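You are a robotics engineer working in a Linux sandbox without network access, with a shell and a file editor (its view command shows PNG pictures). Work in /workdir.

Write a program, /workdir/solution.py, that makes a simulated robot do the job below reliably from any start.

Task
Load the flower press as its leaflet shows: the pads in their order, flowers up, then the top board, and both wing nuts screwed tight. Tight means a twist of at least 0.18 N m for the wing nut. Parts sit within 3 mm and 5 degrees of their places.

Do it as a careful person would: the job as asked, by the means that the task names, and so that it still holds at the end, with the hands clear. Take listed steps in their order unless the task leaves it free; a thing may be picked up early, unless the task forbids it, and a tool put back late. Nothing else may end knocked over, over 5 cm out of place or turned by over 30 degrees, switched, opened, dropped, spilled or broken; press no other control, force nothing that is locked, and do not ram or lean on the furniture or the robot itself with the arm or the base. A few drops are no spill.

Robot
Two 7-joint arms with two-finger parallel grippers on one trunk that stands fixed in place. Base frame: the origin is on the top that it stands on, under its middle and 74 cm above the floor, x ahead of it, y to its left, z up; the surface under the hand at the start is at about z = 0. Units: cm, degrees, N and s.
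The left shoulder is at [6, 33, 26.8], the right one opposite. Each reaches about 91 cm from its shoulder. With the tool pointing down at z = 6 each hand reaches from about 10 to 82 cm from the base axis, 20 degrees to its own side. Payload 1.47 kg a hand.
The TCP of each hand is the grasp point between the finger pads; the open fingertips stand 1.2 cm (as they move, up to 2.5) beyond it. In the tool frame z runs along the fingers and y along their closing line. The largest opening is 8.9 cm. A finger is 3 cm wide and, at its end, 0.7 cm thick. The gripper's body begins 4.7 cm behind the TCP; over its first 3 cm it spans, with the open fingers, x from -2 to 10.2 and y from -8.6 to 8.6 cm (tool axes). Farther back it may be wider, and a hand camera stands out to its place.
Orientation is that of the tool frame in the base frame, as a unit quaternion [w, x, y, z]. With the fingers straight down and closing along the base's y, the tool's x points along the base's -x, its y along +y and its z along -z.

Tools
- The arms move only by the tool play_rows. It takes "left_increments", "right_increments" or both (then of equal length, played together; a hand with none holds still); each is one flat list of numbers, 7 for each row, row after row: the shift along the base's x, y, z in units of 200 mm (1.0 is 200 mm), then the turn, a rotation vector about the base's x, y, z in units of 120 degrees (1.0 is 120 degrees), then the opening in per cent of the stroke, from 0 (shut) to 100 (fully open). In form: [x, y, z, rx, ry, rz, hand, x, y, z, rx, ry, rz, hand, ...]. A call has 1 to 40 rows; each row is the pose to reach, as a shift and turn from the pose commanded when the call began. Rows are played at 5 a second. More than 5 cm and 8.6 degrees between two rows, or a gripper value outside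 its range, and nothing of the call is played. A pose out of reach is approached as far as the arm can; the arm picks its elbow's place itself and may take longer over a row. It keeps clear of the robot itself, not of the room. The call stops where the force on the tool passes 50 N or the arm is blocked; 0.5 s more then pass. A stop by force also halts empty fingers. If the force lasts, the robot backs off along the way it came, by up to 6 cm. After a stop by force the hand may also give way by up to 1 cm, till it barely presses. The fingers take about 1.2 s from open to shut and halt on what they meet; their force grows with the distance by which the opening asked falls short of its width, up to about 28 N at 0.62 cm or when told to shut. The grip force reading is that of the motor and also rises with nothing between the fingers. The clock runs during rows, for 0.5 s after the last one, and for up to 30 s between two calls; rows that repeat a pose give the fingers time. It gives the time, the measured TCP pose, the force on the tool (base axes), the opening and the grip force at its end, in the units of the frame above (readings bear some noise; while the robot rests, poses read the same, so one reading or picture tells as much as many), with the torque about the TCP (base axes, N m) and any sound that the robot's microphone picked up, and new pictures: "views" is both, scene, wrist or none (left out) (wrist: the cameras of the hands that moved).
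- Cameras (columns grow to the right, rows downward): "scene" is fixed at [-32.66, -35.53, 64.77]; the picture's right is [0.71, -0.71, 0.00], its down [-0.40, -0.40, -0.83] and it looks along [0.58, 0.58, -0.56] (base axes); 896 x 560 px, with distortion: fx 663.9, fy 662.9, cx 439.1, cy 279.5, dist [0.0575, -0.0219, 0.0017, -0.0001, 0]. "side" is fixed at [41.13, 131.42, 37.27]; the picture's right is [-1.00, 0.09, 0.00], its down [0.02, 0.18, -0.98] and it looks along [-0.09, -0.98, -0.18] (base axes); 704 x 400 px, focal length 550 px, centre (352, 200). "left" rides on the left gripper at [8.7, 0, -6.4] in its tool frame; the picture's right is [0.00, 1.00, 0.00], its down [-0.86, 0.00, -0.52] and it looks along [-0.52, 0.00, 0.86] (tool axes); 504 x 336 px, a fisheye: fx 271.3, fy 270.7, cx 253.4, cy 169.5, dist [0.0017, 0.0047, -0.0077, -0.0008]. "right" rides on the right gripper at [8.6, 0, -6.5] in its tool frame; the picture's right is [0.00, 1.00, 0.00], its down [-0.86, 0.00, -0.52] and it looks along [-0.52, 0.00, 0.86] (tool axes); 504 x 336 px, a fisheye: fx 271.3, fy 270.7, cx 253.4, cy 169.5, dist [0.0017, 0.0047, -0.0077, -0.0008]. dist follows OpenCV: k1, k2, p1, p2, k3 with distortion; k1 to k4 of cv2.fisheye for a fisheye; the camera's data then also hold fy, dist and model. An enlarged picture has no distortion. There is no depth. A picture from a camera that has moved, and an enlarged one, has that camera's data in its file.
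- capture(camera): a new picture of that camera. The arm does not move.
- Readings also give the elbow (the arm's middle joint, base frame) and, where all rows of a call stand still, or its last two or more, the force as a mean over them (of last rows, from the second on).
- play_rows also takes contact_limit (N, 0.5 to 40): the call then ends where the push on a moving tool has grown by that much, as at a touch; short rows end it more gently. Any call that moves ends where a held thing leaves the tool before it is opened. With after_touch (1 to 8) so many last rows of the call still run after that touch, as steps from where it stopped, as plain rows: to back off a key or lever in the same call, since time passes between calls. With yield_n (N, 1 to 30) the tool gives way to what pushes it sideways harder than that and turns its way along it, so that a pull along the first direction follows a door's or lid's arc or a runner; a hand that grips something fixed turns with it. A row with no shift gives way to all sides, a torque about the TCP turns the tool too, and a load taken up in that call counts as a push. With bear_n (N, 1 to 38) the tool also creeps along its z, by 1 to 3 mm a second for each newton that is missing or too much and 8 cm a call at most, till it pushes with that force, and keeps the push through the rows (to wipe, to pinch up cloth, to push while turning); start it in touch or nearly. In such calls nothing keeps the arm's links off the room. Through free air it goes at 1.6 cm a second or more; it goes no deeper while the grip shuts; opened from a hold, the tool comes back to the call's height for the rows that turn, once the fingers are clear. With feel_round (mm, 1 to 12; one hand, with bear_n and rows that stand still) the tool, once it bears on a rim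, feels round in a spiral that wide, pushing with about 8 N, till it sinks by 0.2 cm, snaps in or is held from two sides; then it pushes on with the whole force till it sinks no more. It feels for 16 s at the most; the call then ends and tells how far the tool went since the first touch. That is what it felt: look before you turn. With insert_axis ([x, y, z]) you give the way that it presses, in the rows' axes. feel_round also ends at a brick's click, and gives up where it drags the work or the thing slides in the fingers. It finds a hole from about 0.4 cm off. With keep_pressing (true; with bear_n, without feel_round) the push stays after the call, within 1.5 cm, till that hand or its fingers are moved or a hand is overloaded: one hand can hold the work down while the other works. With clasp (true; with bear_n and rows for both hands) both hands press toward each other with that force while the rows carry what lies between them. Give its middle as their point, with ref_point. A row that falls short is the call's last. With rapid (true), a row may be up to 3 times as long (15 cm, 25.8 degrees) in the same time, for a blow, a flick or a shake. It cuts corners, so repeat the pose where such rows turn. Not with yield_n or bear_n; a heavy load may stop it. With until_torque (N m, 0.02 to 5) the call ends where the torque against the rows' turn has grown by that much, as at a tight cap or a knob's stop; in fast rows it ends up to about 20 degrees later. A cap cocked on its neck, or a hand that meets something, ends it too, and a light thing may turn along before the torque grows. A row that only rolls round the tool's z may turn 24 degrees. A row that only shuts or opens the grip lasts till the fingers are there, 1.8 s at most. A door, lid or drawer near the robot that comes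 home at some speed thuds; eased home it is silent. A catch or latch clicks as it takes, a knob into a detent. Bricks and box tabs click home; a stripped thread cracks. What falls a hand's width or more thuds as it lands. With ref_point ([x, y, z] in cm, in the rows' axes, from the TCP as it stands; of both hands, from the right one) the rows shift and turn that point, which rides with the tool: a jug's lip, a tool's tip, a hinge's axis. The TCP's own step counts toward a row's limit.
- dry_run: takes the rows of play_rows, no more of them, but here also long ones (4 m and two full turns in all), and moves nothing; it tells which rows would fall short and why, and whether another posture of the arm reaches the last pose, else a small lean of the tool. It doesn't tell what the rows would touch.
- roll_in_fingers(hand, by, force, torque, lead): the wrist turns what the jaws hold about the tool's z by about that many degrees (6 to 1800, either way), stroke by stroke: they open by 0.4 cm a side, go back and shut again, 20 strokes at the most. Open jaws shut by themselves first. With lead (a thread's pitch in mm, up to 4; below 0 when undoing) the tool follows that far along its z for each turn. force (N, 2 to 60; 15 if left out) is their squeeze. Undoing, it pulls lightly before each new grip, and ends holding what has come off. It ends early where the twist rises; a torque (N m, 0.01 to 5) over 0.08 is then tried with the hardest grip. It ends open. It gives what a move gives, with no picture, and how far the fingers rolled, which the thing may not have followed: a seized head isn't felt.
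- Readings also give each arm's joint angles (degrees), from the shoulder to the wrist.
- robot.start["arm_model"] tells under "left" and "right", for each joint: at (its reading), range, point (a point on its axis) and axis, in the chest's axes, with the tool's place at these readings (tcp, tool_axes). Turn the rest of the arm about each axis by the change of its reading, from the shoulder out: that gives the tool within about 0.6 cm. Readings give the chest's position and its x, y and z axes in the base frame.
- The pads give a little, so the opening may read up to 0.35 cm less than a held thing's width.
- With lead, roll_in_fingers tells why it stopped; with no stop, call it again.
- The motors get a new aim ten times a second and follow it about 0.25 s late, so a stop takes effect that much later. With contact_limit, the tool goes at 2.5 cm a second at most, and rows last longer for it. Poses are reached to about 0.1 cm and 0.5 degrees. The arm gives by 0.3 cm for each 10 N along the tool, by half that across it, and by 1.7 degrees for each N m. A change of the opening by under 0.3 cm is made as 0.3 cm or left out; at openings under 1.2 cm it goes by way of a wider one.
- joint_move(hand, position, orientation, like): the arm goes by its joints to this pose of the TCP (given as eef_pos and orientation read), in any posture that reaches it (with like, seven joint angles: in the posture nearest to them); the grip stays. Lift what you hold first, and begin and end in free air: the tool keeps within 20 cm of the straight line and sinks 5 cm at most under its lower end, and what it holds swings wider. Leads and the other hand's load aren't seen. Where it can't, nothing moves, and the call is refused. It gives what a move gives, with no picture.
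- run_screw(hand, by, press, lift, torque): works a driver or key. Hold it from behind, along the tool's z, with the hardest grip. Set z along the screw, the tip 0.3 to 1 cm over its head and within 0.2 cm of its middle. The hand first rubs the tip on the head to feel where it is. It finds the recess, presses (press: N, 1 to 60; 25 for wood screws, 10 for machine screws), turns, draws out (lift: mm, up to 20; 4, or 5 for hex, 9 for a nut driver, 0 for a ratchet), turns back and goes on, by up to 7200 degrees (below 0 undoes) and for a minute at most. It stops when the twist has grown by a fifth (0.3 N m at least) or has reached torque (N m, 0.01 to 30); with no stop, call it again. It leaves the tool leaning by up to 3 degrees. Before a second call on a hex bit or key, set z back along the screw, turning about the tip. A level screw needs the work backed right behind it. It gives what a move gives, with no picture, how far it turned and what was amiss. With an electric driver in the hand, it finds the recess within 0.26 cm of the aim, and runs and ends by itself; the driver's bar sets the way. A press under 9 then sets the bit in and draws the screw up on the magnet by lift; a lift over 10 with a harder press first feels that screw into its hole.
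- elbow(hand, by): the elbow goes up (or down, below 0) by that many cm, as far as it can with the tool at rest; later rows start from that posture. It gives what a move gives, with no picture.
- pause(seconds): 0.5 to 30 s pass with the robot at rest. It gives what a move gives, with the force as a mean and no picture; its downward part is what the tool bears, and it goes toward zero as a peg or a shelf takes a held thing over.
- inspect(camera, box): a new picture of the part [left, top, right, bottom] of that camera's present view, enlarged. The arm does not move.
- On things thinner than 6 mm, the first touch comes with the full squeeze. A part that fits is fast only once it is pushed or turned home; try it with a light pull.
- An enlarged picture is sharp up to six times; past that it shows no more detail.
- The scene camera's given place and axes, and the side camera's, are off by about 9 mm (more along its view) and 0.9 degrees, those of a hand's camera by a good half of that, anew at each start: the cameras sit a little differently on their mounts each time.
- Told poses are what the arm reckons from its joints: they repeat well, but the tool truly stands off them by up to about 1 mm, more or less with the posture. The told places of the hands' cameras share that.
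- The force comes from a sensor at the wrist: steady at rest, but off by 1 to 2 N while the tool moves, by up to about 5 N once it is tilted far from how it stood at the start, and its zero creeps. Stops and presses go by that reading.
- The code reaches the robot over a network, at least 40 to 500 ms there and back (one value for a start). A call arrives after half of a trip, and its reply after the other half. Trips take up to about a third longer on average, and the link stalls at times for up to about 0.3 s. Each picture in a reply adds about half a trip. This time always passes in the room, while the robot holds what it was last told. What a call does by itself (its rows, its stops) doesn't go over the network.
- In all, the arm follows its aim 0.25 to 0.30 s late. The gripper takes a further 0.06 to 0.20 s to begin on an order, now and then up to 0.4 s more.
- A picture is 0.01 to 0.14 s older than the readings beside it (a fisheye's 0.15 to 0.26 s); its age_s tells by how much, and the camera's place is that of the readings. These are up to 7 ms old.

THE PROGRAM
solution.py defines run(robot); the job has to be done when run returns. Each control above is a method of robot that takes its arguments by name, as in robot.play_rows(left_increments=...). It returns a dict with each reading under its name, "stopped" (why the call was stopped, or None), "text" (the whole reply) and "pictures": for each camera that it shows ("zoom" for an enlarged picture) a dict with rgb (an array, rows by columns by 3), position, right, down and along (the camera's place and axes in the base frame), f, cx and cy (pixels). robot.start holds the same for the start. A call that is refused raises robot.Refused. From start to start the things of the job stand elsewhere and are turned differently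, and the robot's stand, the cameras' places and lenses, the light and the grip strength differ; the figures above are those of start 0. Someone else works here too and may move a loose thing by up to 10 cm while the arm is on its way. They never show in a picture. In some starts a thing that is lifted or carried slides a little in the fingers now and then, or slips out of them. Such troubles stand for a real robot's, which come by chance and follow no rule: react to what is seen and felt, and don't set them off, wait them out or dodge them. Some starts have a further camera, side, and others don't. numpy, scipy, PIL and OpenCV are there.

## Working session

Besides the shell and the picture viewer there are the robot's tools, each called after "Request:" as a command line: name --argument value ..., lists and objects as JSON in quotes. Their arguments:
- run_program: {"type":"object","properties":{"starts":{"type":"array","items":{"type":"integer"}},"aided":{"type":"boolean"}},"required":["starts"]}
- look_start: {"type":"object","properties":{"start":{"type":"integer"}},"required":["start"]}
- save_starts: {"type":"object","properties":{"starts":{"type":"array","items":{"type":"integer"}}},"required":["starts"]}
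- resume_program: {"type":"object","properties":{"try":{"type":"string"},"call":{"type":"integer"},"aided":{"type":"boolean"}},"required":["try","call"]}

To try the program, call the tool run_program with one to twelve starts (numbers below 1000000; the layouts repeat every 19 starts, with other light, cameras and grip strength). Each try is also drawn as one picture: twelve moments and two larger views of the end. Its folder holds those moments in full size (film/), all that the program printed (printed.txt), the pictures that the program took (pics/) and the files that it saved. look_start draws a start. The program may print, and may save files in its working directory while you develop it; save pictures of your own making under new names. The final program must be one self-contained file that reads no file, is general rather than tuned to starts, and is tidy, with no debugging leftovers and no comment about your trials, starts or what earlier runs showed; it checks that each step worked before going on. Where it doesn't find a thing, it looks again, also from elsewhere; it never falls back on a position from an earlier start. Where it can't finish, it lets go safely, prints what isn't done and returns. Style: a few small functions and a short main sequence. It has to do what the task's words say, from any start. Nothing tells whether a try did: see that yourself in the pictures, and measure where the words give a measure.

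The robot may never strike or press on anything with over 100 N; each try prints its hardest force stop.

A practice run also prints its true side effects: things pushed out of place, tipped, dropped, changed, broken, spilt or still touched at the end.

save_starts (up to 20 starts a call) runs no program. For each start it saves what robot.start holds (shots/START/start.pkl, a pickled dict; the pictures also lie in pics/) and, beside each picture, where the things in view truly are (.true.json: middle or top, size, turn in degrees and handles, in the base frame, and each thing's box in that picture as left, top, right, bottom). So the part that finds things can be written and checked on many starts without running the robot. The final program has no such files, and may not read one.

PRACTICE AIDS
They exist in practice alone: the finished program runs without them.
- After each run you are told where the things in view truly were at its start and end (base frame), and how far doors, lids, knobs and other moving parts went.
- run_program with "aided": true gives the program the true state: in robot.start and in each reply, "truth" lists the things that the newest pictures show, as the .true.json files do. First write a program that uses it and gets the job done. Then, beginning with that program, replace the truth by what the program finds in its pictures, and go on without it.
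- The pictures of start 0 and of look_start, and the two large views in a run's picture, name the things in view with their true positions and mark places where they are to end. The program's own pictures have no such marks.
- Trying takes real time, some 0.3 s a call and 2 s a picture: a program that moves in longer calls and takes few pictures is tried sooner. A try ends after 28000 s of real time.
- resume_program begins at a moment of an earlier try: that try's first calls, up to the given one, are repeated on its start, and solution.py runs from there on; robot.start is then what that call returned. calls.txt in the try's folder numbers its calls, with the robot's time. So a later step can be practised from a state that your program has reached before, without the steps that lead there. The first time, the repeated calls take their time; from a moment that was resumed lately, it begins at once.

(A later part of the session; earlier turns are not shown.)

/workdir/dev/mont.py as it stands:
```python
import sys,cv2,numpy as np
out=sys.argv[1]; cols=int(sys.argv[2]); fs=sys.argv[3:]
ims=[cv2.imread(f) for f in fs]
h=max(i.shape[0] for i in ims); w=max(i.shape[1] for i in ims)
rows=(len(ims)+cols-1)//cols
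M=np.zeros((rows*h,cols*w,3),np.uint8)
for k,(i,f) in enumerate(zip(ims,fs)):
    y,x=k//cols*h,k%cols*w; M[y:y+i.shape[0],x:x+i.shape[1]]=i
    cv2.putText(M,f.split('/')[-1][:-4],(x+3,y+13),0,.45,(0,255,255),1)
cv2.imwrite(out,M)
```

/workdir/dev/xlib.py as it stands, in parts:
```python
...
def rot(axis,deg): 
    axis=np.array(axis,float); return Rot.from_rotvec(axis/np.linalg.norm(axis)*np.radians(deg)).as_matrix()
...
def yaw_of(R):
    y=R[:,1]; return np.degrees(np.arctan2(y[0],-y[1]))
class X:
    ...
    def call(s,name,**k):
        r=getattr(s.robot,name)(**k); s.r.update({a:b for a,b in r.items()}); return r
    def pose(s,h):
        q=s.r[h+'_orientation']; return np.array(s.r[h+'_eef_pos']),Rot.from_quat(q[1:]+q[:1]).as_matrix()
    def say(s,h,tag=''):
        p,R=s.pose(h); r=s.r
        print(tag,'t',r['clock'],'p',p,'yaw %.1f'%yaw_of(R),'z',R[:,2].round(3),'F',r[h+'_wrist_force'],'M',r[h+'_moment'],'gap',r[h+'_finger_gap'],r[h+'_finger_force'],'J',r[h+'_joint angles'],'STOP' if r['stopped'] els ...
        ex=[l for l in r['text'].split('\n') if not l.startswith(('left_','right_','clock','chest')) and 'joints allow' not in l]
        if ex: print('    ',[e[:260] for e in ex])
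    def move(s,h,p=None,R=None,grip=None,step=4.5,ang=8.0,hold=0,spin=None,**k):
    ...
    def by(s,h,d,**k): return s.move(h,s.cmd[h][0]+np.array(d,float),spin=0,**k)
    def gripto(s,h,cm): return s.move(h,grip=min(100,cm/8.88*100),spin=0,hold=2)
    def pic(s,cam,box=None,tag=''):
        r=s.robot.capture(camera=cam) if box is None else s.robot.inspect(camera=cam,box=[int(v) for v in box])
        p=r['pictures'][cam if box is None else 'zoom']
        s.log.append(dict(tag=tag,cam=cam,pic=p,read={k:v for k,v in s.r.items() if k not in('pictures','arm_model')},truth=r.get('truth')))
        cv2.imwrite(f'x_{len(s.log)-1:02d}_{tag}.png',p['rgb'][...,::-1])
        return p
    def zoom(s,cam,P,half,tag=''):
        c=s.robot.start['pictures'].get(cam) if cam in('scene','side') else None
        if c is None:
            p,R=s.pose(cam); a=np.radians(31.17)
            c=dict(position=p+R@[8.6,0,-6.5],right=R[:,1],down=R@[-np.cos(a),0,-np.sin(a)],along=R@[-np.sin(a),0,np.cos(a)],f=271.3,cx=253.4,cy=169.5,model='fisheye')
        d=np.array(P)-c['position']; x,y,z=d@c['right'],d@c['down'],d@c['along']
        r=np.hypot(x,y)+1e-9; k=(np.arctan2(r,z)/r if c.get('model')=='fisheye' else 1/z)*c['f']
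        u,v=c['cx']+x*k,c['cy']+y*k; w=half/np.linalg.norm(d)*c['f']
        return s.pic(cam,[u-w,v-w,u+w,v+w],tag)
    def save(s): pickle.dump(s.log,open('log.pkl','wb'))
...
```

Request:
resume_program --try "003_start0" --call 58 --aided true

```text
start 0: the program crashed; ended at 212 s after 73 calls; force stops 0; side effects: fp nut is still touched; picture: runs/004_start0/film.png
truly, at the start (base frame, cm): press base middle [18.3, 18.9, 4.8], turned -90.0 degrees; buttercup pad middle [33.7, 8.4, 1.3], turned 0.0 degrees; cornflower pad middle [33.7, 35.4, 1.3], turned 0.0 degrees; dog rose pad middle [33.7, 17.4, 1.3], turned 0.0 degrees; plain pad middle [33.7, 26.4, 1.3], turned 0.0 degrees; top board middle [38.3, -7.7, 1.2], turned -84.0 degrees; wing nut middle [14.6, -11.6, 1.1], turned -155.0 degrees; wing nut middle [22.1, -3.1, 1.9], turned 19.0 degrees; leaflet middle [55.4, 17.9, 13.3], turned -90.0 degrees; craft board middle [28.8, 17.8, 0.4], turned -90.0 degrees; welcome sign middle [61.7, -21.4, 2.5], turned -90.0 degrees
truly, at the end (base frame, cm): press base middle [18.3, 18.9, 4.8], turned -90.0 degrees; buttercup pad middle [18.4, 18.9, 2.8], turned -90.0 degrees; cornflower pad middle [18.3, 18.8, 3.7], turned -90.0 degrees; dog rose pad middle [18.3, 18.8, 4.6], turned -90.0 degrees; plain pad middle [18.3, 18.8, 5.5], turned -90.0 degrees; top board middle [18.3, 18.9, 6.6], turned -90.0 degrees; wing nut middle [14.6, -11.6, 1.1], turned -155.0 degrees; wing nut middle [18.2, 11.4, 9.8], turned 19.0 degrees; craft board middle [28.8, 17.8, 0.4], turned -90.0 degrees; leaflet middle [55.4, 17.9, 13.3], turned -90.0 degrees; ironing basket middle [51.7, -51.1, 4.5], turned 0.0 degrees; welcome sign middle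 [61.7, -21.4, 2.5], turned -90.0 degrees
 0.03] gap 5.59 27.7 J [94.3, -81.8, -61.8, 177.1, -61.5, 83.1, 1.8] STOP
     ["stopped in row 8 (left hand): the force on the tool changed by as much as was asked; the commanded pose now lies on the row's line, as far along as the tool got"]
{'name': 'top board', 'centre': [18.3, 18.9, 6.6], 'size': [18.0, 5.6, 1.2], 'yaw': -90.0, 'tilt': 0, 'foot_top_z': [6.0, 7.2]} {'name': 'press base', 'centre': [18.3, 18.9, 4.8], 'size': [18.0, 5.6, 8.0], 'yaw': -90.0, 'tilt': 0, 'foot_top_z': [0.8, 8.8]}
   fine [0.01 0.02 0.01] [-0.075 -0.245  0.113]
   fine [ 0.    0.02 -0.01] [ 0.057 -0.339  0.113]
   fine [ 0.    0.01 -0.01] [0.037 0.471 0.113]
nut t 201.9 p [22.09 -3.12  3.56] yaw 19.3 z [-0.001  0.004 -1.   ] F [0.1, 0.1, 0.3] M [0.04, -0.02, 0.0] gap 1.81 28.1 J [127.0, 16.4, -58.1, 143.2, 27.7, 31.1, 65.1] 
[{'name': 'wing nut', 'centre': [14.6, -11.6, 1.1], 'size': [3.9, 1.8, 2.2], 'yaw': -155.0, 'tilt': 0, 'foot_top_z': [0.0, 2.2]}, {'name': 'wing nut', 'centre': [22.0, -3.1, 12.8], 'size': [3.9, 1.8, 2.2], 'yaw': 20.0, 'tilt': 1, 'foot_top_z': [11.8, 13.9]}]
   fine [ 0.06 -0.02  0.01] [ 0.019 -0.113 -0.   ]
   fine [0.   0.06 0.01] [ 0.019 -0.113 -0.   ]
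   fine [-0.08 -0.01  0.01] [ 0.019 -0.113 -0.   ]
nut touch t 211.7 p [18.26 11.38 11.48] yaw 19.0 z [ 0.  0. -1.] F [0.5, 0.5, 0.8] M [-0.02, 0.0, 0.0] gap 1.81 28.1 J [102.7, -49.3, -46.9, 166.4, -40.0, 59.2, 110.2] STOP
     ["stopped in row 8 (left hand): the force on the tool changed by as much as was asked; the commanded pose now lies on the row's line, as far along as the tool got"]
[{'name': 'wing nut', 'centre': [14.6, -11.6, 1.1], 'size': [3.9, 1.8, 2.2], 'yaw': -155.0, 'tilt': 0, 'foot_top_z': [0.0, 2.2]}, {'name': 'wing nut', 'centre': [18.2, 11.4, 9.8], 'size': [3.9, 1.8, 2.2], 'yaw': 19.0, 'tilt': 0, 'foot_top_z': [8.7, 10.9]}]
Traceback (most recent call last):
  File "solution.py", line 94, in run
    x.zoom('side',[18.3,11.4,9],4,'side')
    ~~~~~~^^^^^^^^^^^^^^^^^^^^^^^^^^^^^^^
  File "solution.py", line 59, in zoom
    p,R=s.pose(cam); a=np.radians(31.17)
        ~~~~~~^^^^^
  File "solution.py", line 18, in pose
    q=s.r[h+'_orientation']; return np.array(s.r[h+'_eef_pos']),Rot.from_quat(q[1:]+q[:1]).as_matrix()
      ~~~^^^^^^^^^^^^^^^^^^
KeyError: 'side_orientation'
```

```bash
cd /workdir; d=$(ls -d runs/* | tail -1); echo $d; cat $d/printed.txt | head -c 6500; tail -3 $d/calls.txt
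```

```text
runs/004_start0
   fine [ 0.06  0.01 -0.08] [0.243 0.081 0.081]
   fine [-0.02 -0.06  0.06] [0.162 0.    0.081]
   fine [ 0.    0.13 -0.04] [-0.648 -0.    -0.405]
put buttercup pad t 105.8 p [18.32 18.87  4.72] yaw -90.2 z [ 0.001 -0.001 -1.   ] F [-0.3, 0.5, 0.0] M [-0.08, -0.06, 0.01] gap 5.59 27.1 J [95.6, -81.1, -75.9, 178.7, -75.8, 81.4, 4.1] STOP
     ["stopped in row 15 (left hand): the force on the tool changed by as much as was asked; the commanded pose now lies on the row's line, as far along as the tool got"]
{'name': 'buttercup pad', 'centre': [18.3, 18.9, 2.9], 'size': [18.0, 5.6, 0.9], 'yaw': -90.0, 'tilt': 0, 'foot_top_z': [2.4, 3.3]} {'name': 'press base', 'centre': [18.3, 18.9, 4.8], 'size': [18.0, 5.6, 8.0], 'yaw': -90.0, 'tilt': 0, 'foot_top_z': [0.8, 8.8]}
grip t 115.7 p [33.62 35.44  3.17] yaw 0.3 z [-0.002  0.004 -1.   ] F [0.1, 0.1, 0.2] M [-0.02, 0.03, 0.0] gap 5.59 27.6 J [69.2, -80.5, -87.3, 160.3, -84.3, 82.2, 49.6] 
   fine [0.04 0.   0.  ] [ 0.     0.    -0.162]
   fine [ 0.04 -0.01 -0.02] [ 0.     0.    -0.162]
   fine [ 0.04 -0.01  0.  ] [0.    0.    0.324]
put cornflower pad t 127.7 p [18.27 18.9   5.66] yaw -89.8 z [-0.     0.003 -1.   ] F [0.5, 0.0, 0.5] M [-0.03, 0.01, 0.02] gap 5.59 27.8 J [95.6, -81.9, -72.4, 178.3, -72.2, 82.5, 4.2] STOP
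     ["stopped in row 13 (left hand): the force on the tool changed by as much as was asked; the commanded pose now lies on the row's line, as far along as the tool got"]
{'name': 'cornflower pad', 'centre': [18.3, 18.8, 3.8], 'size': [18.0, 5.6, 0.9], 'yaw': -90.0, 'tilt': 0, 'foot_top_z': [3.3, 4.2]} {'name': 'press base', 'centre': [18.3, 18.9, 4.8], 'size': [18.0, 5.6, 8.0], 'yaw': -90.0, 'tilt': 0, 'foot_top_z': [0.8, 8.8]}
grip t 137.0 p [33.64 17.4   3.1 ] yaw 0.0 z [ 0.  0. -1.] F [0.1, 0.3, 0.2] M [-0.03, 0.01, 0.0] gap 5.59 27.5 J [111.0, -51.6, -90.7, 153.7, -71.2, 55.9, 78.7] 
   fine [ 0.05 -0.01  0.03] [ 0.162  0.    -0.162]
   fine [ 0.04 -0.02  0.04] [ 0.162  0.    -0.162]
   fine [-0.09  0.01 -0.09] [-0.243  0.243  0.324]
put dog rose pad t 148.7 p [18.32 18.92  6.5 ] yaw -89.8 z [ 0.    -0.003 -1.   ] F [0.0, 0.0, 0.5] M [0.01, -0.03, -0.02] gap 5.59 28.2 J [95.2, -82.7, -69.4, 178.0, -69.1, 83.3, 3.5] STOP
     ["stopped in row 12 (left hand): the force on the tool changed by as much as was asked; the commanded pose now lies on the row's line, as far along as the tool got"]
{'name': 'dog rose pad', 'centre': [18.3, 18.8, 4.7], 'size': [18.0, 5.6, 0.9], 'yaw': -90.0, 'tilt': 0, 'foot_top_z': [4.2, 5.1]} {'name': 'press base', 'centre': [18.3, 18.9, 4.8], 'size': [18.0, 5.6, 8.0], 'yaw': -90.0, 'tilt': 0, 'foot_top_z': [0.8, 8.8]}
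grip t 158.0 p [33.59 26.39  3.11] yaw -0.2 z [-0.002  0.    -1.   ] F [-0.4, 0.2, 0.3] M [-0.02, -0.06, 0.0] gap 5.59 27.3 J [87.9, -63.3, -87.3, 159.5, -77.4, 66.1, 65.2] 
   fine [0.01 0.01 0.02] [ 0.    -0.162  0.162]
   fine [ 0.04  0.   -0.03] [ 0.    -0.162  0.162]
   fine [ 0.05  0.01 -0.01] [-0.     0.648 -0.405]
put plain pad t 169.3 p [18.27 18.86  7.41] yaw -90.2 z [-0.001  0.001 -1.   ] F [-0.1, 0.5, 2.0] M [0.06, -0.07, -0.01] gap 5.59 28.0 J [95.1, -81.9, -65.5, 177.5, -65.2, 83.0, 2.7] STOP
     ["stopped in row 10 (left hand): the force on the tool changed by as much as was asked; the commanded pose now lies on the row's line, as far along as the tool got"]
{'name': 'plain pad', 'centre': [18.3, 18.8, 5.6], 'size': [18.0, 5.6, 0.9], 'yaw': -90.0, 'tilt': 0, 'foot_top_z': [5.1, 6.0]} {'name': 'press base', 'centre': [18.3, 18.9, 4.8], 'size': [18.0, 5.6, 8.0], 'yaw': -90.0, 'tilt': 0, 'foot_top_z': [0.8, 8.8]}
grip t 178.9 p [38.3  -7.79  2.98] yaw -84.3 z [-0.001  0.068 -0.998] F [0.2, -0.3, 0.5] M [-0.03, 0.01, 0.01] gap 5.59 27.7 J [173.7, -62.1, -107.7, 108.3, -66.6, 70.2, 8.4] 
{'name': 'top board', 'centre': [18.3, 18.9, 12.1], 'size': [18.0, 5.6, 1.2], 'yaw': -90.0, 'tilt': 0, 'foot_top_z': [11.5, 12.8]}
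   fine [ 0.   -0.09 -0.01] [ 0.081  0.081 -0.162]
   fine [-0.02  0.05  0.03] [ 0.081  0.081 -0.162]
   fine [-0.02  0.09 -0.07] [-0.324 -0.324  0.405]
put top board t 189.2 p [18.31 18.96  8.34] yaw -89.9 z [ 0.    -0.003 -1.   ] F [0.3, 0.8, 0.5] M [-0.16, 0.0, 0.03] gap 5.59 27.7 J [94.3, -81.8, -61.8, 177.1, -61.5, 83.1, 1.8] STOP
     ["stopped in row 8 (left hand): the force on the tool changed by as much as was asked; the commanded pose now lies on the row's line, as far along as the tool got"]
{'name': 'top board', 'centre': [18.3, 18.9, 6.6], 'size': [18.0, 5.6, 1.2], 'yaw': -90.0, 'tilt': 0, 'foot_top_z': [6.0, 7.2]} {'name': 'press base', 'centre': [18.3, 18.9, 4.8], 'size': [18.0, 5.6, 8.0], 'yaw': -90.0, 'tilt': 0, 'foot_top_z': [0.8, 8.8]}
   fine [0.01 0.02 0.01] [-0.075 -0.245  0.113]
   fine [ 0.    0.02 -0.01] [ 0.057 -0.339  0.113]
   fine [ 0.    0.01 -0.01] [0.037 0.471 0.113]
nut t 201.9 p [22.09 -3.12  3.56] yaw 19.3 z [-0.001  0.004 -1.   ] F [0.1, 0.1, 0.3] M [0.04, -0.02, 0.0] gap 1.81 28.1 J [127.0, 16.4, -58.1, 143.2, 27.7, 31.1, 65.1] 
[{'name': 'wing nut', 'centre': [14.6, -11.6, 1.1], 'size': [3.9, 1.8, 2.2], 'yaw': -155.0, 'tilt': 0, 'foot_top_z': [0.0, 2.2]}, {'name': 'wing nut', 'centre': [22.0, -3.1, 12.8], 'size': [3.9, 1.8, 2.2], 'yaw': 20.0, 'tilt': 1, 'foot_top_z': [11.8, 13.9]}]
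   fine [ 0.06 -0.02  0.01] [ 0.019 -0.113 -0.   ]
   fine [0.   0.06 0.01] [ 0.019 -0.113 -0.   ]
   fine [-0.08 -0.01  0.01] [ 0.019 -0.113 -0.   ]
nut touch t 211.7 p [18.26 11.38 11.48] yaw 19.0 z [ 0.  0. -1.] F [0.5, 0.5, 0.8] M [-0.02, 0.0, 0.0] gap 1.81 28.1 J [102.7, -49.3, -46.9, 166.4, -40.0, 59.2, 110.2] STOP
     ["stopped in row 8 (left hand): the force on the tool changed by as much as was asked; the commanded pose now lies on the row's line, as far along as the tool got"]
[{'name': 'wing nut', 'centre': [14.6, -11.6, 1.1], 'size': [3.9, 1.8, 2.2], 'yaw': -155.0, 'tilt': 0, 'foot_top_z': [0.0, 2.2]}, {'name': 'wing nut', 'centre': [18.2, 11.4, 9.8], 'size': [3.9, 1.8, 2.2], 'yaw': 19.0, 'tilt': 0, 'foot_top_z': [8.7, 10.9]}]
Traceback (most recent call last):
  File "solution.py", line 94, in run
    x.zoom('side',[18.3,11.4,9],4,'side')
    ~~~~~~^^^^^^^^^^^^^^^^^^^^^^^^^^^^^^^
  File "solution.py", line 59, in zoom
    p,R=s.pose(cam); a=np.radians(31.17)
        ~~~~~~^^^^^
  File "solution.py", line 18, in pose129 209.0 s play_rows
130 209.2 s capture
131 211.7 s play_rows
```

```bash
cd /workdir; python3 - <<'E'
s=open('dev/xlib.py').read()
s=s.replace("c=s.robot.start['pictures'].get(cam) if cam in('scene','side') else None","c=None\n        if cam in('scene','side'):\n            if not hasattr(s,cam): setattr(s,cam,s.robot.start['pictures'].get(cam) or s.pic(cam))\n            c=getattr(s,cam)")
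s+='''
def nuts(x): return [(t['centre'],t['yaw'],t['tilt']) for t in x.r['truth'] if t['name'] in('wing nut','press base')]
def roll(x,h,deg,dz=0,grip=None,step=22.5,**k):
    p,R=x.cmd[h]
    return x.move(h,p+[0,0,dz],rot([0,0,1],-deg)@R,grip=grip,ang=step+.01,spin=-deg,**k)
'''
open('dev/xlib.py','w').write(s)
E
cat > dev/e3.py <<'E'
def run(robot):
    x=X(robot); L='left'
    try:
        x.zoom('side',[18.3,11.4,9],4,'side')
        x.move(L,spin=0,hold=4,bear_n=4); x.say(L,'bear'); print(nuts(x)); x.cmd[L]=(np.r_[x.cmd[L][0][:2],x.pose(L)[0][2]],x.cmd[L][1])
        for i in range(4):
            roll(x,L,180,bear_n=4); x.say(L,'roll'); print(nuts(x)); x.cmd[L]=(np.r_[x.cmd[L][0][:2],x.pose(L)[0][2]],x.cmd[L][1])
            x.gripto(L,4.8); print(nuts(x))
            if i in(0,3): x.zoom('side',[18.3,11.4,9],4,'side')
            roll(x,L,-180); x.gripto(L,0); x.say(L,'regrip'); print(nuts(x))
        r=x.call('roll_in_fingers',hand=L,by=360,force=15,lead=1.25); x.say(L,'rif'); print(nuts(x))
        x.zoom('side',[18.3,11.4,9],4,'side')
    finally: x.save()
E
cat dev/xlib.py dev/e3.py > solution.py
```

```text
(no output)
```

Request:
resume_program --try "004_start0" --call 131 --aided true

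```text
start 0: the program ran to its end; ended at 277 s after 23 calls; force stops 0; side effects: none; picture: runs/005_start0/film.png
truly, at the start (base frame, cm): press base middle [18.3, 18.9, 4.8], turned -90.0 degrees; buttercup pad middle [33.7, 8.4, 1.3], turned 0.0 degrees; cornflower pad middle [33.7, 35.4, 1.3], turned 0.0 degrees; dog rose pad middle [33.7, 17.4, 1.3], turned 0.0 degrees; plain pad middle [33.7, 26.4, 1.3], turned 0.0 degrees; top board middle [38.3, -7.7, 1.2], turned -84.0 degrees; wing nut middle [14.6, -11.6, 1.1], turned -155.0 degrees; wing nut middle [22.1, -3.1, 1.9], turned 19.0 degrees; leaflet middle [55.4, 17.9, 13.3], turned -90.0 degrees; craft board middle [28.8, 17.8, 0.4], turned -90.0 degrees; welcome sign middle [61.7, -21.4, 2.5], turned -90.0 degrees
truly, at the end (base frame, cm): press base middle [18.4, 18.8, 4.8], turned -91.0 degrees; buttercup pad middle [18.5, 18.8, 2.8], turned -91.0 degrees; cornflower pad middle [18.5, 18.7, 3.7], turned -91.0 degrees; dog rose pad middle [18.5, 18.7, 4.6], turned -91.0 degrees; plain pad middle [18.4, 18.7, 5.5], turned -91.0 degrees; top board middle [18.5, 18.8, 6.6], turned -91.0 degrees; wing nut middle [14.6, -11.6, 1.1], turned -155.0 degrees; wing nut middle [18.3, 11.4, 8.7], turned 43.0 degrees; craft board middle [28.8, 17.8, 0.4], turned -90.0 degrees; leaflet middle [55.4, 17.9, 13.3], turned -90.0 degrees; ironing basket middle [51.7, -51.1, 4.5], turned 0.0 degrees; welcome sign middle [61.7, -21.4, 2.5], turned -90.0 degrees
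24.0 p [18.24 11.39 10.48] yaw 19.0 z [ 0.001  0.004 -1.   ] F [-1.0, 1.8, -0.1] M [0.02, 0.04, -0.01] gap 1.81 27.6 J [94.4, -41.9, -39.1, 168.0, -32.6, 51.9, 103.8] 
[([18.3, 18.8, 4.8], -90.0, 0), ([14.6, -11.6, 1.1], -155.0, 0), ([18.3, 11.4, 9.0], -161.0, 0)]
roll t 226.5 p [18.38 11.36 10.41] yaw -161.2 z [ 0.001 -0.006 -1.   ] F [-0.1, -0.1, 5.4] M [-0.01, -0.03, 0.03] gap 1.81 27.6 J [114.6, -59.9, -60.0, 165.6, -54.1, 67.5, -60.1] 
[([18.5, 18.7, 4.8], -91.0, 0), ([14.6, -11.6, 1.1], -155.0, 0), ([18.3, 11.3, 8.9], 19.0, 0)]
[([18.5, 18.7, 4.8], -91.0, 0), ([14.6, -11.6, 1.1], -155.0, 0), ([18.3, 11.3, 8.9], 19.0, 0)]
regrip t 233.2 p [18.3  11.37 10.19] yaw 19.0 z [ 0.002  0.002 -1.   ] F [-0.2, -0.7, 0.4] M [-0.03, -0.06, 0.0] gap 1.81 27.9 J [86.1, -38.0, -30.3, 168.9, -24.9, 48.0, 97.7] 
[([18.4, 18.8, 4.8], -91.0, 0), ([14.6, -11.6, 1.1], -155.0, 0), ([18.3, 11.4, 8.9], 19.0, 0)]
roll t 235.8 p [18.25 11.36 10.14] yaw -161.2 z [-0.004 -0.003 -1.   ] F [-0.5, 1.1, 3.8] M [0.03, 0.0, 0.02] gap 1.81 27.8 J [109.4, -53.0, -55.7, 166.6, -48.7, 61.0, -64.4] 
[([18.4, 18.8, 4.8], -91.0, 0), ([14.6, -11.6, 1.1], -155.0, 0), ([18.3, 11.4, 8.9], -162.0, 0)]
[([18.4, 18.8, 4.8], -91.0, 0), ([14.6, -11.6, 1.1], -155.0, 0), ([18.3, 11.4, 8.9], -162.0, 0)]
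regrip t 242.2 p [18.27 11.39 10.08] yaw 18.9 z [ 0.002  0.002 -1.   ] F [0.1, -0.6, 0.3] M [-0.01, 0.01, 0.0] gap 1.81 28.1 J [79.6, -36.2, -22.9, 169.6, -18.8, 46.0, 92.9] 
[([18.4, 18.8, 4.8], -91.0, 0), ([14.6, -11.6, 1.1], -155.0, 0), ([18.3, 11.4, 8.9], -162.0, 0)]
roll t 244.8 p [18.23 11.36 10.03] yaw -161.0 z [-0.002 -0.002 -1.   ] F [-0.5, 0.9, 3.3] M [0.02, 0.0, 0.03] gap 1.81 27.9 J [104.7, -48.2, -51.0, 167.4, -43.9, 56.6, -68.1] 
[([18.4, 18.8, 4.8], -91.0, 0), ([14.6, -11.6, 1.1], -155.0, 0), ([18.3, 11.4, 8.8], 18.0, 0)]
[([18.4, 18.8, 4.8], -91.0, 0), ([14.6, -11.6, 1.1], -155.0, 0), ([18.3, 11.4, 8.8], 18.0, 0)]
regrip t 251.6 p [18.26 11.39  9.88] yaw 19.2 z [ 0.    -0.002 -1.   ] F [0.5, -0.5, 0.3] M [-0.04, 0.04, 0.01] gap 1.81 28.0 J [73.7, -34.9, -16.0, 170.2, -13.1, 44.3, 89.0] 
[([18.4, 18.8, 4.8], -91.0, 0), ([14.6, -11.6, 1.1], -155.0, 0), ([18.3, 11.4, 8.8], 18.0, 0)]
rif t 276.2 p [18.31 11.44  9.73] yaw -160.9 z [ 0.004  0.003 -1.   ] F [0.0, 0.3, 0.2] M [-0.04, -0.01, 0.0] gap 4.74 0.0 J [85.9, -37.3, -30.5, 169.5, -25.3, 46.7, -82.1] 
     ['fingers rolled: 360.0', 'strokes: 3']
[([18.4, 18.8, 4.8], -91.0, 0), ([14.6, -11.6, 1.1], -155.0, 0), ([18.3, 11.4, 8.7], 43.0, 0)]
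```

```bash
cd /workdir; d=$(ls -d runs/* | tail -1); echo $d; cat $d/printed.txt | head -c 4500; python3 dev/mont.py v/m.png 2 $d/x_0[1-4]*.png
```

```text
runs/005_start0
bear t 214.2 p [18.27 11.41 11.46] yaw 19.0 z [-0.     0.002 -1.   ] F [-0.1, 1.7, 2.9] M [0.03, -0.01, 0.0] gap 1.81 27.6 J [102.7, -49.1, -46.9, 166.4, -40.0, 59.1, 110.1] 
[([18.3, 18.9, 4.8], -90.0, 0), ([14.6, -11.6, 1.1], -155.0, 0), ([18.2, 11.4, 9.8], 19.0, 0)]
roll t 216.8 p [18.26 11.44 10.66] yaw -161.4 z [-0.001  0.004 -1.   ] F [-1.2, 2.7, 5.5] M [0.01, -0.03, 0.03] gap 1.81 27.7 J [120.2, -67.9, -63.2, 164.3, -58.5, 75.7, -55.7] 
[([18.3, 18.9, 4.8], -90.0, 0), ([14.6, -11.6, 1.1], -155.0, 0), ([18.3, 11.5, 9.0], -161.0, 0)]
[([18.3, 18.9, 4.8], -90.0, 0), ([14.6, -11.6, 1.1], -155.0, 0), ([18.3, 11.5, 9.0], -161.0, 0)]
regrip t 224.0 p [18.24 11.39 10.48] yaw 19.0 z [ 0.001  0.004 -1.   ] F [-1.0, 1.8, -0.1] M [0.02, 0.04, -0.01] gap 1.81 27.6 J [94.4, -41.9, -39.1, 168.0, -32.6, 51.9, 103.8] 
[([18.3, 18.8, 4.8], -90.0, 0), ([14.6, -11.6, 1.1], -155.0, 0), ([18.3, 11.4, 9.0], -161.0, 0)]
roll t 226.5 p [18.38 11.36 10.41] yaw -161.2 z [ 0.001 -0.006 -1.   ] F [-0.1, -0.1, 5.4] M [-0.01, -0.03, 0.03] gap 1.81 27.6 J [114.6, -59.9, -60.0, 165.6, -54.1, 67.5, -60.1] 
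[([18.5, 18.7, 4.8], -91.0, 0), ([14.6, -11.6, 1.1], -155.0, 0), ([18.3, 11.3, 8.9], 19.0, 0)]
[([18.5, 18.7, 4.8], -91.0, 0), ([14.6, -11.6, 1.1], -155.0, 0), ([18.3, 11.3, 8.9], 19.0, 0)]
regrip t 233.2 p [18.3  11.37 10.19] yaw 19.0 z [ 0.002  0.002 -1.   ] F [-0.2, -0.7, 0.4] M [-0.03, -0.06, 0.0] gap 1.81 27.9 J [86.1, -38.0, -30.3, 168.9, -24.9, 48.0, 97.7] 
[([18.4, 18.8, 4.8], -91.0, 0), ([14.6, -11.6, 1.1], -155.0, 0), ([18.3, 11.4, 8.9], 19.0, 0)]
roll t 235.8 p [18.25 11.36 10.14] yaw -161.2 z [-0.004 -0.003 -1.   ] F [-0.5, 1.1, 3.8] M [0.03, 0.0, 0.02] gap 1.81 27.8 J [109.4, -53.0, -55.7, 166.6, -48.7, 61.0, -64.4] 
[([18.4, 18.8, 4.8], -91.0, 0), ([14.6, -11.6, 1.1], -155.0, 0), ([18.3, 11.4, 8.9], -162.0, 0)]
[([18.4, 18.8, 4.8], -91.0, 0), ([14.6, -11.6, 1.1], -155.0, 0), ([18.3, 11.4, 8.9], -162.0, 0)]
regrip t 242.2 p [18.27 11.39 10.08] yaw 18.9 z [ 0.002  0.002 -1.   ] F [0.1, -0.6, 0.3] M [-0.01, 0.01, 0.0] gap 1.81 28.1 J [79.6, -36.2, -22.9, 169.6, -18.8, 46.0, 92.9] 
[([18.4, 18.8, 4.8], -91.0, 0), ([14.6, -11.6, 1.1], -155.0, 0), ([18.3, 11.4, 8.9], -162.0, 0)]
roll t 244.8 p [18.23 11.36 10.03] yaw -161.0 z [-0.002 -0.002 -1.   ] F [-0.5, 0.9, 3.3] M [0.02, 0.0, 0.03] gap 1.81 27.9 J [104.7, -48.2, -51.0, 167.4, -43.9, 56.6, -68.1] 
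[([18.4, 18.8, 4.8], -91.0, 0), ([14.6, -11.6, 1.1], -155.0, 0), ([18.3, 11.4, 8.8], 18.0, 0)]
[([18.4, 18.8, 4.8], -91.0, 0), ([14.6, -11.6, 1.1], -155.0, 0), ([18.3, 11.4, 8.8], 18.0, 0)]
regrip t 251.6 p [18.26 11.39  9.88] yaw 19.2 z [ 0.    -0.002 -1.   ] F [0.5, -0.5, 0.3] M [-0.04, 0.04, 0.01] gap 1.81 28.0 J [73.7, -34.9, -16.0, 170.2, -13.1, 44.3, 89.0] 
[([18.4, 18.8, 4.8], -91.0, 0), ([14.6, -11.6, 1.1], -155.0, 0), ([18.3, 11.4, 8.8], 18.0, 0)]
rif t 276.2 p [18.31 11.44  9.73] yaw -160.9 z [ 0.004  0.003 -1.   ] F [0.0, 0.3, 0.2] M [-0.04, -0.01, 0.0] gap 4.74 0.0 J [85.9, -37.3, -30.5, 169.5, -25.3, 46.7, -82.1] 
     ['fingers rolled: 360.0', 'strokes: 3']
[([18.4, 18.8, 4.8], -91.0, 0), ([14.6, -11.6, 1.1], -155.0, 0), ([18.3, 11.4, 8.7], 43.0, 0)]
```

View /workdir/v/m.png

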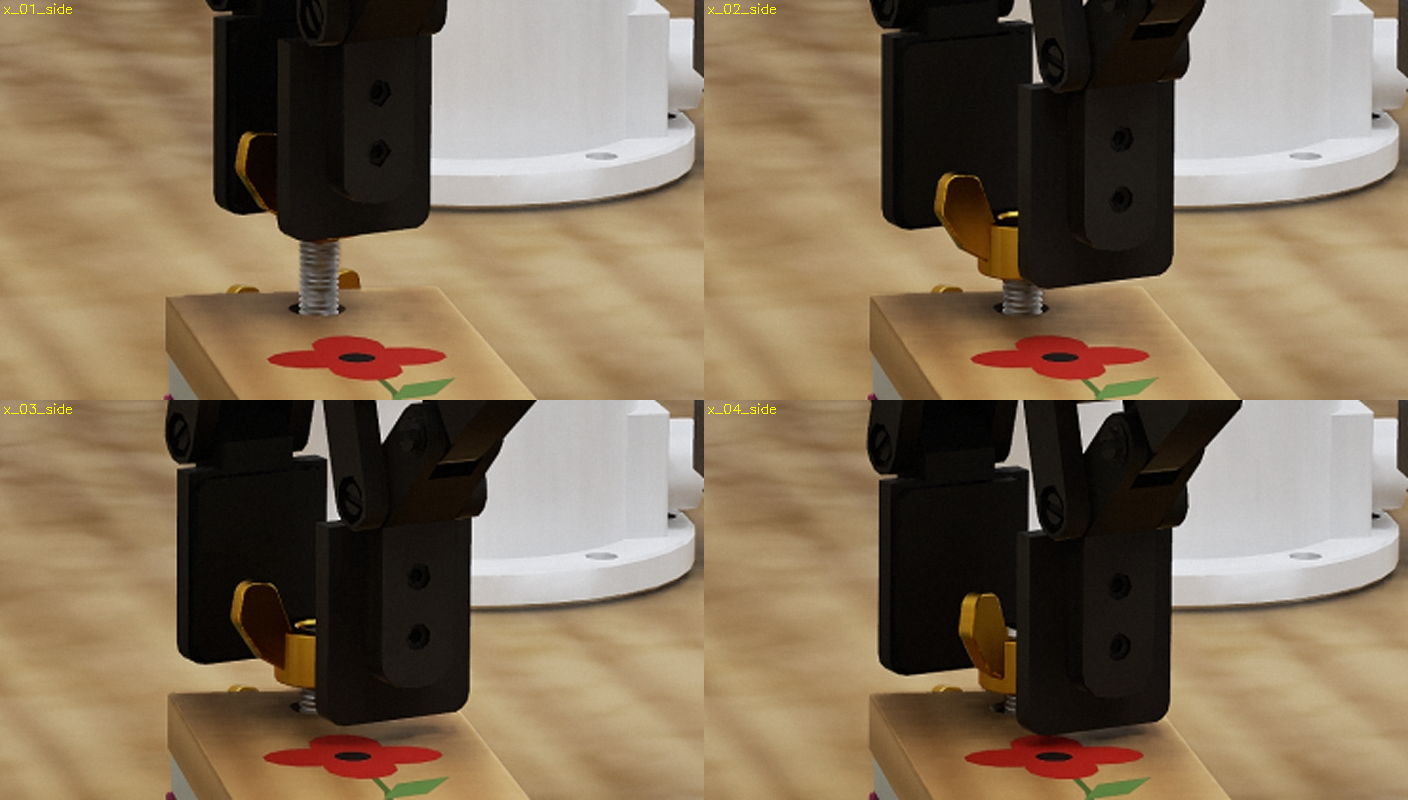

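```bash
cd /workdir; cat >> dev/xlib.py <<'E'
def regrip(x,h,z,back=180):
    p,R=x.cmd[h]; rows=[0,0,0,0,0,0,54]; n=8
    for i in range(1,n+1): rows+=[0,0,(z-p[2])/20*i/n,0,0,back/120*i/n,54]
    rows+=rows[-7:-1]+[0]
    x.call('play_rows',**{h+'_increments':[float(v) for v in rows]}); x.grip[h]=0
    x.cmd[h]=(np.r_[p[:2],z],rot([0,0,1],back)@R)
def short(x,h,tag):
    r=x.r; print(tag,r['clock'],r[h+'_eef_pos'],'yaw %.1f'%yaw_of(x.pose(h)[1]),'F',r[h+'_wrist_force'],'M',r[h+'_moment'],r[h+'_finger_gap'],(r['stopped'] or '')[:90],[t for t in nuts(x) if t[0][2]>4])
def sync(x,h):
    p,R=x.pose(h); F=np.array(x.r[h+'_wrist_force']); x.cmd[h]=(p-F*[.015,.015,.03],R)
E
cat > dev/e3.py <<'E'
def run(robot):
    x=X(robot); L='left'
    try:
        roll(x,L,180,bear_n=4); short(x,L,'first'); z=x.pose(L)[0][2]; sync(x,L)
        for i in range(16):
            regrip(x,L,z)
            r=roll(x,L,180,dz=-.0625,until_torque=.08); short(x,L,'roll%d'%i); z-=.0625
            if r['stopped']: break
        x.call('pause',seconds=.5); short(x,L,'rest')
        for i in range(5):
            roll(x,L,4,step=2); short(x,L,'creep')
        x.move(L,spin=0,hold=4,bear_n=18); short(x,L,'bear'); sync(x,L)
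        for i in range(8):
            roll(x,L,4,step=2); short(x,L,'creep')
            if abs(x.r[L+'_moment'][2])>.35: break
        x.gripto(L,4.8); short(x,L,'open'); x.by(L,[0,0,5])
        x.zoom('side',[18.3,11.4,9],4,'side')
    finally: x.save()
E
cat dev/xlib.py dev/e3.py > solution.py
```

```text
(no output)
```

Request:
resume_program --try "004_start0" --call 131 --aided true

```text
start 0: the program ran to its end; ended at 321 s after 44 calls; force stops 0; side effects: none; picture: runs/006_start0/film.png
truly, at the start (base frame, cm): press base middle [18.3, 18.9, 4.8], turned -90.0 degrees; buttercup pad middle [33.7, 8.4, 1.3], turned 0.0 degrees; cornflower pad middle [33.7, 35.4, 1.3], turned 0.0 degrees; dog rose pad middle [33.7, 17.4, 1.3], turned 0.0 degrees; plain pad middle [33.7, 26.4, 1.3], turned 0.0 degrees; top board middle [38.3, -7.7, 1.2], turned -84.0 degrees; wing nut middle [14.6, -11.6, 1.1], turned -155.0 degrees; wing nut middle [22.1, -3.1, 1.9], turned 19.0 degrees; leaflet middle [55.4, 17.9, 13.3], turned -90.0 degrees; craft board middle [28.8, 17.8, 0.4], turned -90.0 degrees; welcome sign middle [61.7, -21.4, 2.5], turned -90.0 degrees
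truly, at the end (base frame, cm): press base middle [18.7, 18.8, 4.8], turned -93.0 degrees; buttercup pad middle [18.8, 18.8, 2.8], turned -93.0 degrees; cornflower pad middle [18.8, 18.7, 3.7], turned -93.0 degrees; dog rose pad middle [18.8, 18.7, 4.6], turned -93.0 degrees; plain pad middle [18.7, 18.7, 5.5], turned -93.0 degrees; top board middle [18.8, 18.8, 6.6], turned -93.0 degrees; wing nut middle [14.6, -11.6, 1.1], turned -155.0 degrees; wing nut middle [18.4, 11.4, 8.3], turned -132.0 degrees; craft board middle [28.8, 17.8, 0.4], turned -90.0 degrees; leaflet middle [55.4, 17.9, 13.3], turned -90.0 degrees; ironing basket middle [51.7, -51.1, 4.5], turned 0.0 degrees; welcome sign middle [61.7, -21.4, 2.5], turned -90.0 degrees
0), ([18.3, 11.4, 8.3], -100.0, 0)]
rest 300.2 [18.33, 11.42, 9.89] yaw -104.6 F [1.8, 0.0, -0.2] M [0.04, -0.04, -0.05] 1.81  [([18.4, 18.8, 4.8], -91.0, 0), ([18.3, 11.4, 8.3], -100.0, 0)]
creep 301.4 [18.33, 11.43, 9.89] yaw -108.2 F [0.4, -0.2, 0.2] M [0.03, -0.03, 0.1] 1.81  [([18.4, 18.8, 4.8], -91.0, 0), ([18.3, 11.4, 8.3], -103.0, 0)]
creep 302.5 [18.34, 11.44, 9.89] yaw -112.6 F [0.3, -0.1, 0.1] M [0.0, 0.02, 0.07] 1.78  [([18.4, 18.8, 4.8], -91.0, 0), ([18.3, 11.4, 8.3], -103.0, 0)]
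creep 303.6 [18.31, 11.42, 9.89] yaw -116.4 F [1.0, 0.2, 0.3] M [0.02, 0.04, 0.04] 1.78  [([18.4, 18.8, 4.8], -91.0, 0), ([18.3, 11.4, 8.3], -103.0, 0)]
creep 304.8 [18.33, 11.42, 9.89] yaw -120.4 F [0.4, 0.1, 0.1] M [-0.02, 0.0, 0.11] 1.7  [([18.5, 18.8, 4.8], -91.0, 0), ([18.3, 11.4, 8.3], -105.0, 0)]
creep 305.9 [18.33, 11.43, 9.88] yaw -124.2 F [0.4, 0.4, 0.1] M [-0.03, 0.03, 0.11] 1.78  [([18.5, 18.8, 4.8], -91.0, 0), ([18.3, 11.4, 8.3], -107.0, 0)]
bear 307.7 [18.32, 11.39, 9.72] yaw -124.3 F [-2.6, 6.1, 17.8] M [0.2, 0.13, 0.01] 1.78  [([18.5, 18.8, 4.8], -91.0, 0), ([18.3, 11.4, 8.3], -107.0, 0)]
creep 308.8 [18.33, 11.39, 9.72] yaw -128.4 F [-1.8, 4.0, 16.9] M [0.15, 0.07, 0.11] 1.78  [([18.5, 18.8, 4.8], -91.0, 0), ([18.3, 11.4, 8.3], -111.0, 0)]
creep 310.0 [18.33, 11.39, 9.72] yaw -132.2 F [-1.9, 4.5, 16.9] M [0.1, 0.06, 0.11] 1.78  [([18.5, 18.8, 4.8], -91.0, 0), ([18.3, 11.4, 8.3], -115.0, 0)]
creep 311.1 [18.31, 11.35, 9.72] yaw -135.8 F [-2.7, 3.9, 16.5] M [0.12, 0.06, 0.2] 1.78  [([18.5, 18.8, 4.8], -91.0, 0), ([18.3, 11.4, 8.3], -116.0, 0)]
creep 312.3 [18.3, 11.34, 9.72] yaw -140.0 F [-3.1, 2.4, 16.2] M [0.07, 0.12, 0.27] 1.81  [([18.5, 18.8, 4.8], -91.0, 0), ([18.3, 11.4, 8.3], -117.0, 0)]
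creep 313.4 [18.3, 11.35, 9.72] yaw -143.9 F [-1.3, 3.1, 16.5] M [0.34, 0.21, 0.19] 1.81  [([18.5, 18.8, 4.8], -91.0, 0), ([18.3, 11.4, 8.3], -120.0, 0)]
creep 314.6 [18.31, 11.35, 9.72] yaw -148.0 F [-3.3, 1.6, 15.7] M [0.16, 0.07, 0.13] 1.81  [([18.5, 18.8, 4.8], -91.0, 0), ([18.4, 11.4, 8.3], -124.0, 0)]
creep 315.7 [18.31, 11.35, 9.71] yaw -152.2 F [-3.4, 1.2, 15.9] M [0.21, 0.11, 0.11] 1.81  [([18.5, 18.8, 4.8], -91.0, 0), ([18.4, 11.4, 8.3], -128.0, 0)]
creep 316.9 [18.32, 11.36, 9.71] yaw -155.8 F [-2.1, 5.2, 17.3] M [0.08, 0.11, 0.32] 1.81  [([18.7, 18.8, 4.8], -93.0, 0), ([18.4, 11.4, 8.3], -132.0, 0)]
open 319.0 [18.31, 11.36, 9.72] yaw -155.9 F [-0.2, -0.1, 0.1] M [0.02, -0.03, 0.0] 4.77  [([18.7, 18.8, 4.8], -93.0, 0), ([18.4, 11.4, 8.3], -132.0, 0)]
```

```bash
cd /workdir; d=$(ls -d runs/* | tail -1); echo $d; cat $d/printed.txt | head -c 4500
```

```text
runs/006_start0
first 214.3 [18.27, 11.45, 10.69] yaw -161.1 F [-1.1, 1.8, 2.8] M [0.06, -0.02, 0.03] 1.81  [([18.3, 18.9, 4.8], -90.0, 0), ([18.3, 11.5, 9.0], -161.0, 0)]
roll0 221.7 [18.3, 11.41, 10.57] yaw -161.0 F [0.6, -0.2, 0.4] M [0.03, 0.03, 0.03] 1.81  [([18.4, 18.8, 4.8], -91.0, 0), ([18.3, 11.4, 8.9], 19.0, 0)]
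roll1 228.6 [18.27, 11.43, 10.51] yaw -161.0 F [-0.3, 0.5, 0.0] M [-0.04, 0.0, 0.02] 1.81  [([18.4, 18.8, 4.8], -91.0, 0), ([18.3, 11.4, 8.9], -161.0, 0)]
roll2 235.4 [18.25, 11.39, 10.46] yaw -161.0 F [-0.1, 0.9, 0.5] M [-0.04, -0.06, 0.02] 1.81  [([18.5, 18.8, 4.8], -92.0, 0), ([18.2, 11.4, 8.8], 19.0, 0)]
roll3 242.3 [18.27, 11.43, 10.38] yaw -161.4 F [0.3, 0.6, 0.3] M [0.01, 0.02, -0.01] 1.81  [([18.5, 18.8, 4.8], -92.0, 0), ([18.3, 11.4, 8.7], -161.0, 0)]
roll4 249.5 [18.26, 11.44, 10.3] yaw -161.4 F [-0.5, 0.2, 0.2] M [0.01, -0.02, 0.01] 1.81  [([18.5, 18.8, 4.8], -92.0, 0), ([18.3, 11.4, 8.7], 19.0, 0)]
roll5 256.5 [18.27, 11.44, 10.27] yaw -161.1 F [-0.8, 0.4, 0.0] M [0.0, -0.09, 0.02] 1.81  [([18.5, 18.8, 4.8], -92.0, 0), ([18.2, 11.4, 8.6], -161.0, 0)]
roll6 264.2 [18.26, 11.44, 10.19] yaw -161.5 F [0.0, 0.6, -0.1] M [-0.03, 0.02, 0.01] 1.81  [([18.5, 18.8, 4.8], -92.0, 0), ([18.3, 11.4, 8.6], 18.0, 0)]
roll7 271.1 [18.28, 11.45, 10.13] yaw -161.2 F [0.0, 0.8, 0.4] M [-0.03, 0.0, 0.03] 1.81  [([18.5, 18.8, 4.8], -92.0, 0), ([18.3, 11.4, 8.5], -162.0, 0)]
roll8 278.4 [18.3, 11.42, 10.09] yaw -161.1 F [0.2, 0.6, -0.4] M [-0.08, -0.03, -0.02] 1.81  [([18.5, 18.8, 4.8], -91.0, 0), ([18.3, 11.4, 8.4], 19.0, 0)]
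roll9 285.1 [18.28, 11.43, 10.0] yaw -160.9 F [-0.2, 0.5, 0.6] M [-0.08, -0.06, -0.02] 1.81  [([18.4, 18.8, 4.8], -92.0, 0), ([18.2, 11.4, 8.4], -161.0, 0)]
roll10 292.2 [18.26, 11.46, 9.95] yaw -161.2 F [-0.4, 0.5, 0.5] M [-0.03, -0.05, -0.01] 1.81  [([18.5, 18.8, 4.8], -92.0, 0), ([18.2, 11.4, 8.3], 19.0, 0)]
roll11 299.0 [18.34, 11.42, 9.89] yaw -104.7 F [1.5, 0.4, -0.2] M [0.03, -0.02, -0.06] 1.81 stopped in row 7 (left hand): the torque grew by the amount asked; the commanded pose is n [([18.5, 18.8, 4.8], -91.0, 0), ([18.3, 11.4, 8.3], -100.0, 0)]
rest 300.2 [18.33, 11.42, 9.89] yaw -104.6 F [1.8, 0.0, -0.2] M [0.04, -0.04, -0.05] 1.81  [([18.4, 18.8, 4.8], -91.0, 0), ([18.3, 11.4, 8.3], -100.0, 0)]
creep 301.4 [18.33, 11.43, 9.89] yaw -108.2 F [0.4, -0.2, 0.2] M [0.03, -0.03, 0.1] 1.81  [([18.4, 18.8, 4.8], -91.0, 0), ([18.3, 11.4, 8.3], -103.0, 0)]
creep 302.5 [18.34, 11.44, 9.89] yaw -112.6 F [0.3, -0.1, 0.1] M [0.0, 0.02, 0.07] 1.78  [([18.4, 18.8, 4.8], -91.0, 0), ([18.3, 11.4, 8.3], -103.0, 0)]
creep 303.6 [18.31, 11.42, 9.89] yaw -116.4 F [1.0, 0.2, 0.3] M [0.02, 0.04, 0.04] 1.78  [([18.4, 18.8, 4.8], -91.0, 0), ([18.3, 11.4, 8.3], -103.0, 0)]
creep 304.8 [18.33, 11.42, 9.89] yaw -120.4 F [0.4, 0.1, 0.1] M [-0.02, 0.0, 0.11] 1.7  [([18.5, 18.8, 4.8], -91.0, 0), ([18.3, 11.4, 8.3], -105.0, 0)]
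creep 305.9 [18.33, 11.43, 9.88] yaw -124.2 F [0.4, 0.4, 0.1] M [-0.03, 0.03, 0.11] 1.78  [([18.5, 18.8, 4.8], -91.0, 0), ([18.3, 11.4, 8.3], -107.0, 0)]
bear 307.7 [18.32, 11.39, 9.72] yaw -124.3 F [-2.6, 6.1, 17.8] M [0.2, 0.13, 0.01] 1.78  [([18.5, 18.8, 4.8], -91.0, 0), ([18.3, 11.4, 8.3], -107.0, 0)]
creep 308.8 [18.33, 11.39, 9.72] yaw -128.4 F [-1.8, 4.0, 16.9] M [0.15, 0.07, 0.11] 1.78  [([18.5, 18.8, 4.8], -91.0, 0), ([18.3, 11.4, 8.3], -111.0, 0)]
creep 310.0 [18.33, 11.39, 9.72] yaw -132.2 F [-1.9, 4.5, 16.9] M [0.1, 0.06, 0.11] 1.78  [([18.5, 18.8, 4.8], -91.0, 0), ([18.3, 11.4, 8.3], -115.0, 0)]
creep 311.1 [18.31, 11.35, 9.72] yaw -135.8 F [-2.7, 3.9, 16.5] M [0.12, 0.06, 0.2] 1.78  [([18.5, 18.8, 4.8], -91.0, 0), ([18.3, 11.4, 8.3], -116.0, 0)]
creep 312.3 [18.3, 11.34, 9.72] yaw -140.0 F [-3.1, 2.4, 16.2] M [0.07, 0.12, 0.27] 1.81  [([18.5, 18.8, 4.8], -91.0, 0), ([18.3, 11.4, 8.3], -117.0, 0)]
creep 313.4 [18.3, 11.35, 9.72] yaw -143.9 F [-1.3, 3.1, 16.5] M [0.34, 0.21, 0.19] 1.81  [([18.5, 18.8, 4.8], -91.0, 0), ([18.3, 11.4, 8.3], -120.0, 0)]
creep 314.6 [18.31, 11.35, 9.72] yaw -148.0 F [-3.3, 1.6, 15.7] M [0.16, 0.07, 0.13] 1.81  [([18.5, 18.8, 4.8], -91.0, 0), ([18.4, 11.4, 8.3], -124.0, 0)]
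creep 315.7 [18.31, 11.35, 9.71] yaw -152.2 F [-3.4, 1.2, 15.9] M [0.21, 0.11, 0.11] 1.81  [([18.5, 18.8, 4.8], -91.0, 0), ([18.4, 11.4, 8.3], -128.0, 0)]
creep 316.9 [18.32, 11.36, 9.71] yaw -155.8 F [-2.1, 5.2, 17.3] M [0.08, 0.11, 0.32] 1.81  [([18.7, 18.8, 4.8], -93.0, 0), ([18.4, 11.4, 8.3], -132.0, 0)]
open 319.0 [18.31, 11.36, 9.72] yaw -155.9 F [-0.2, -0.1, 0.1] M [0.02, -0.03, 0.0] 4.
```

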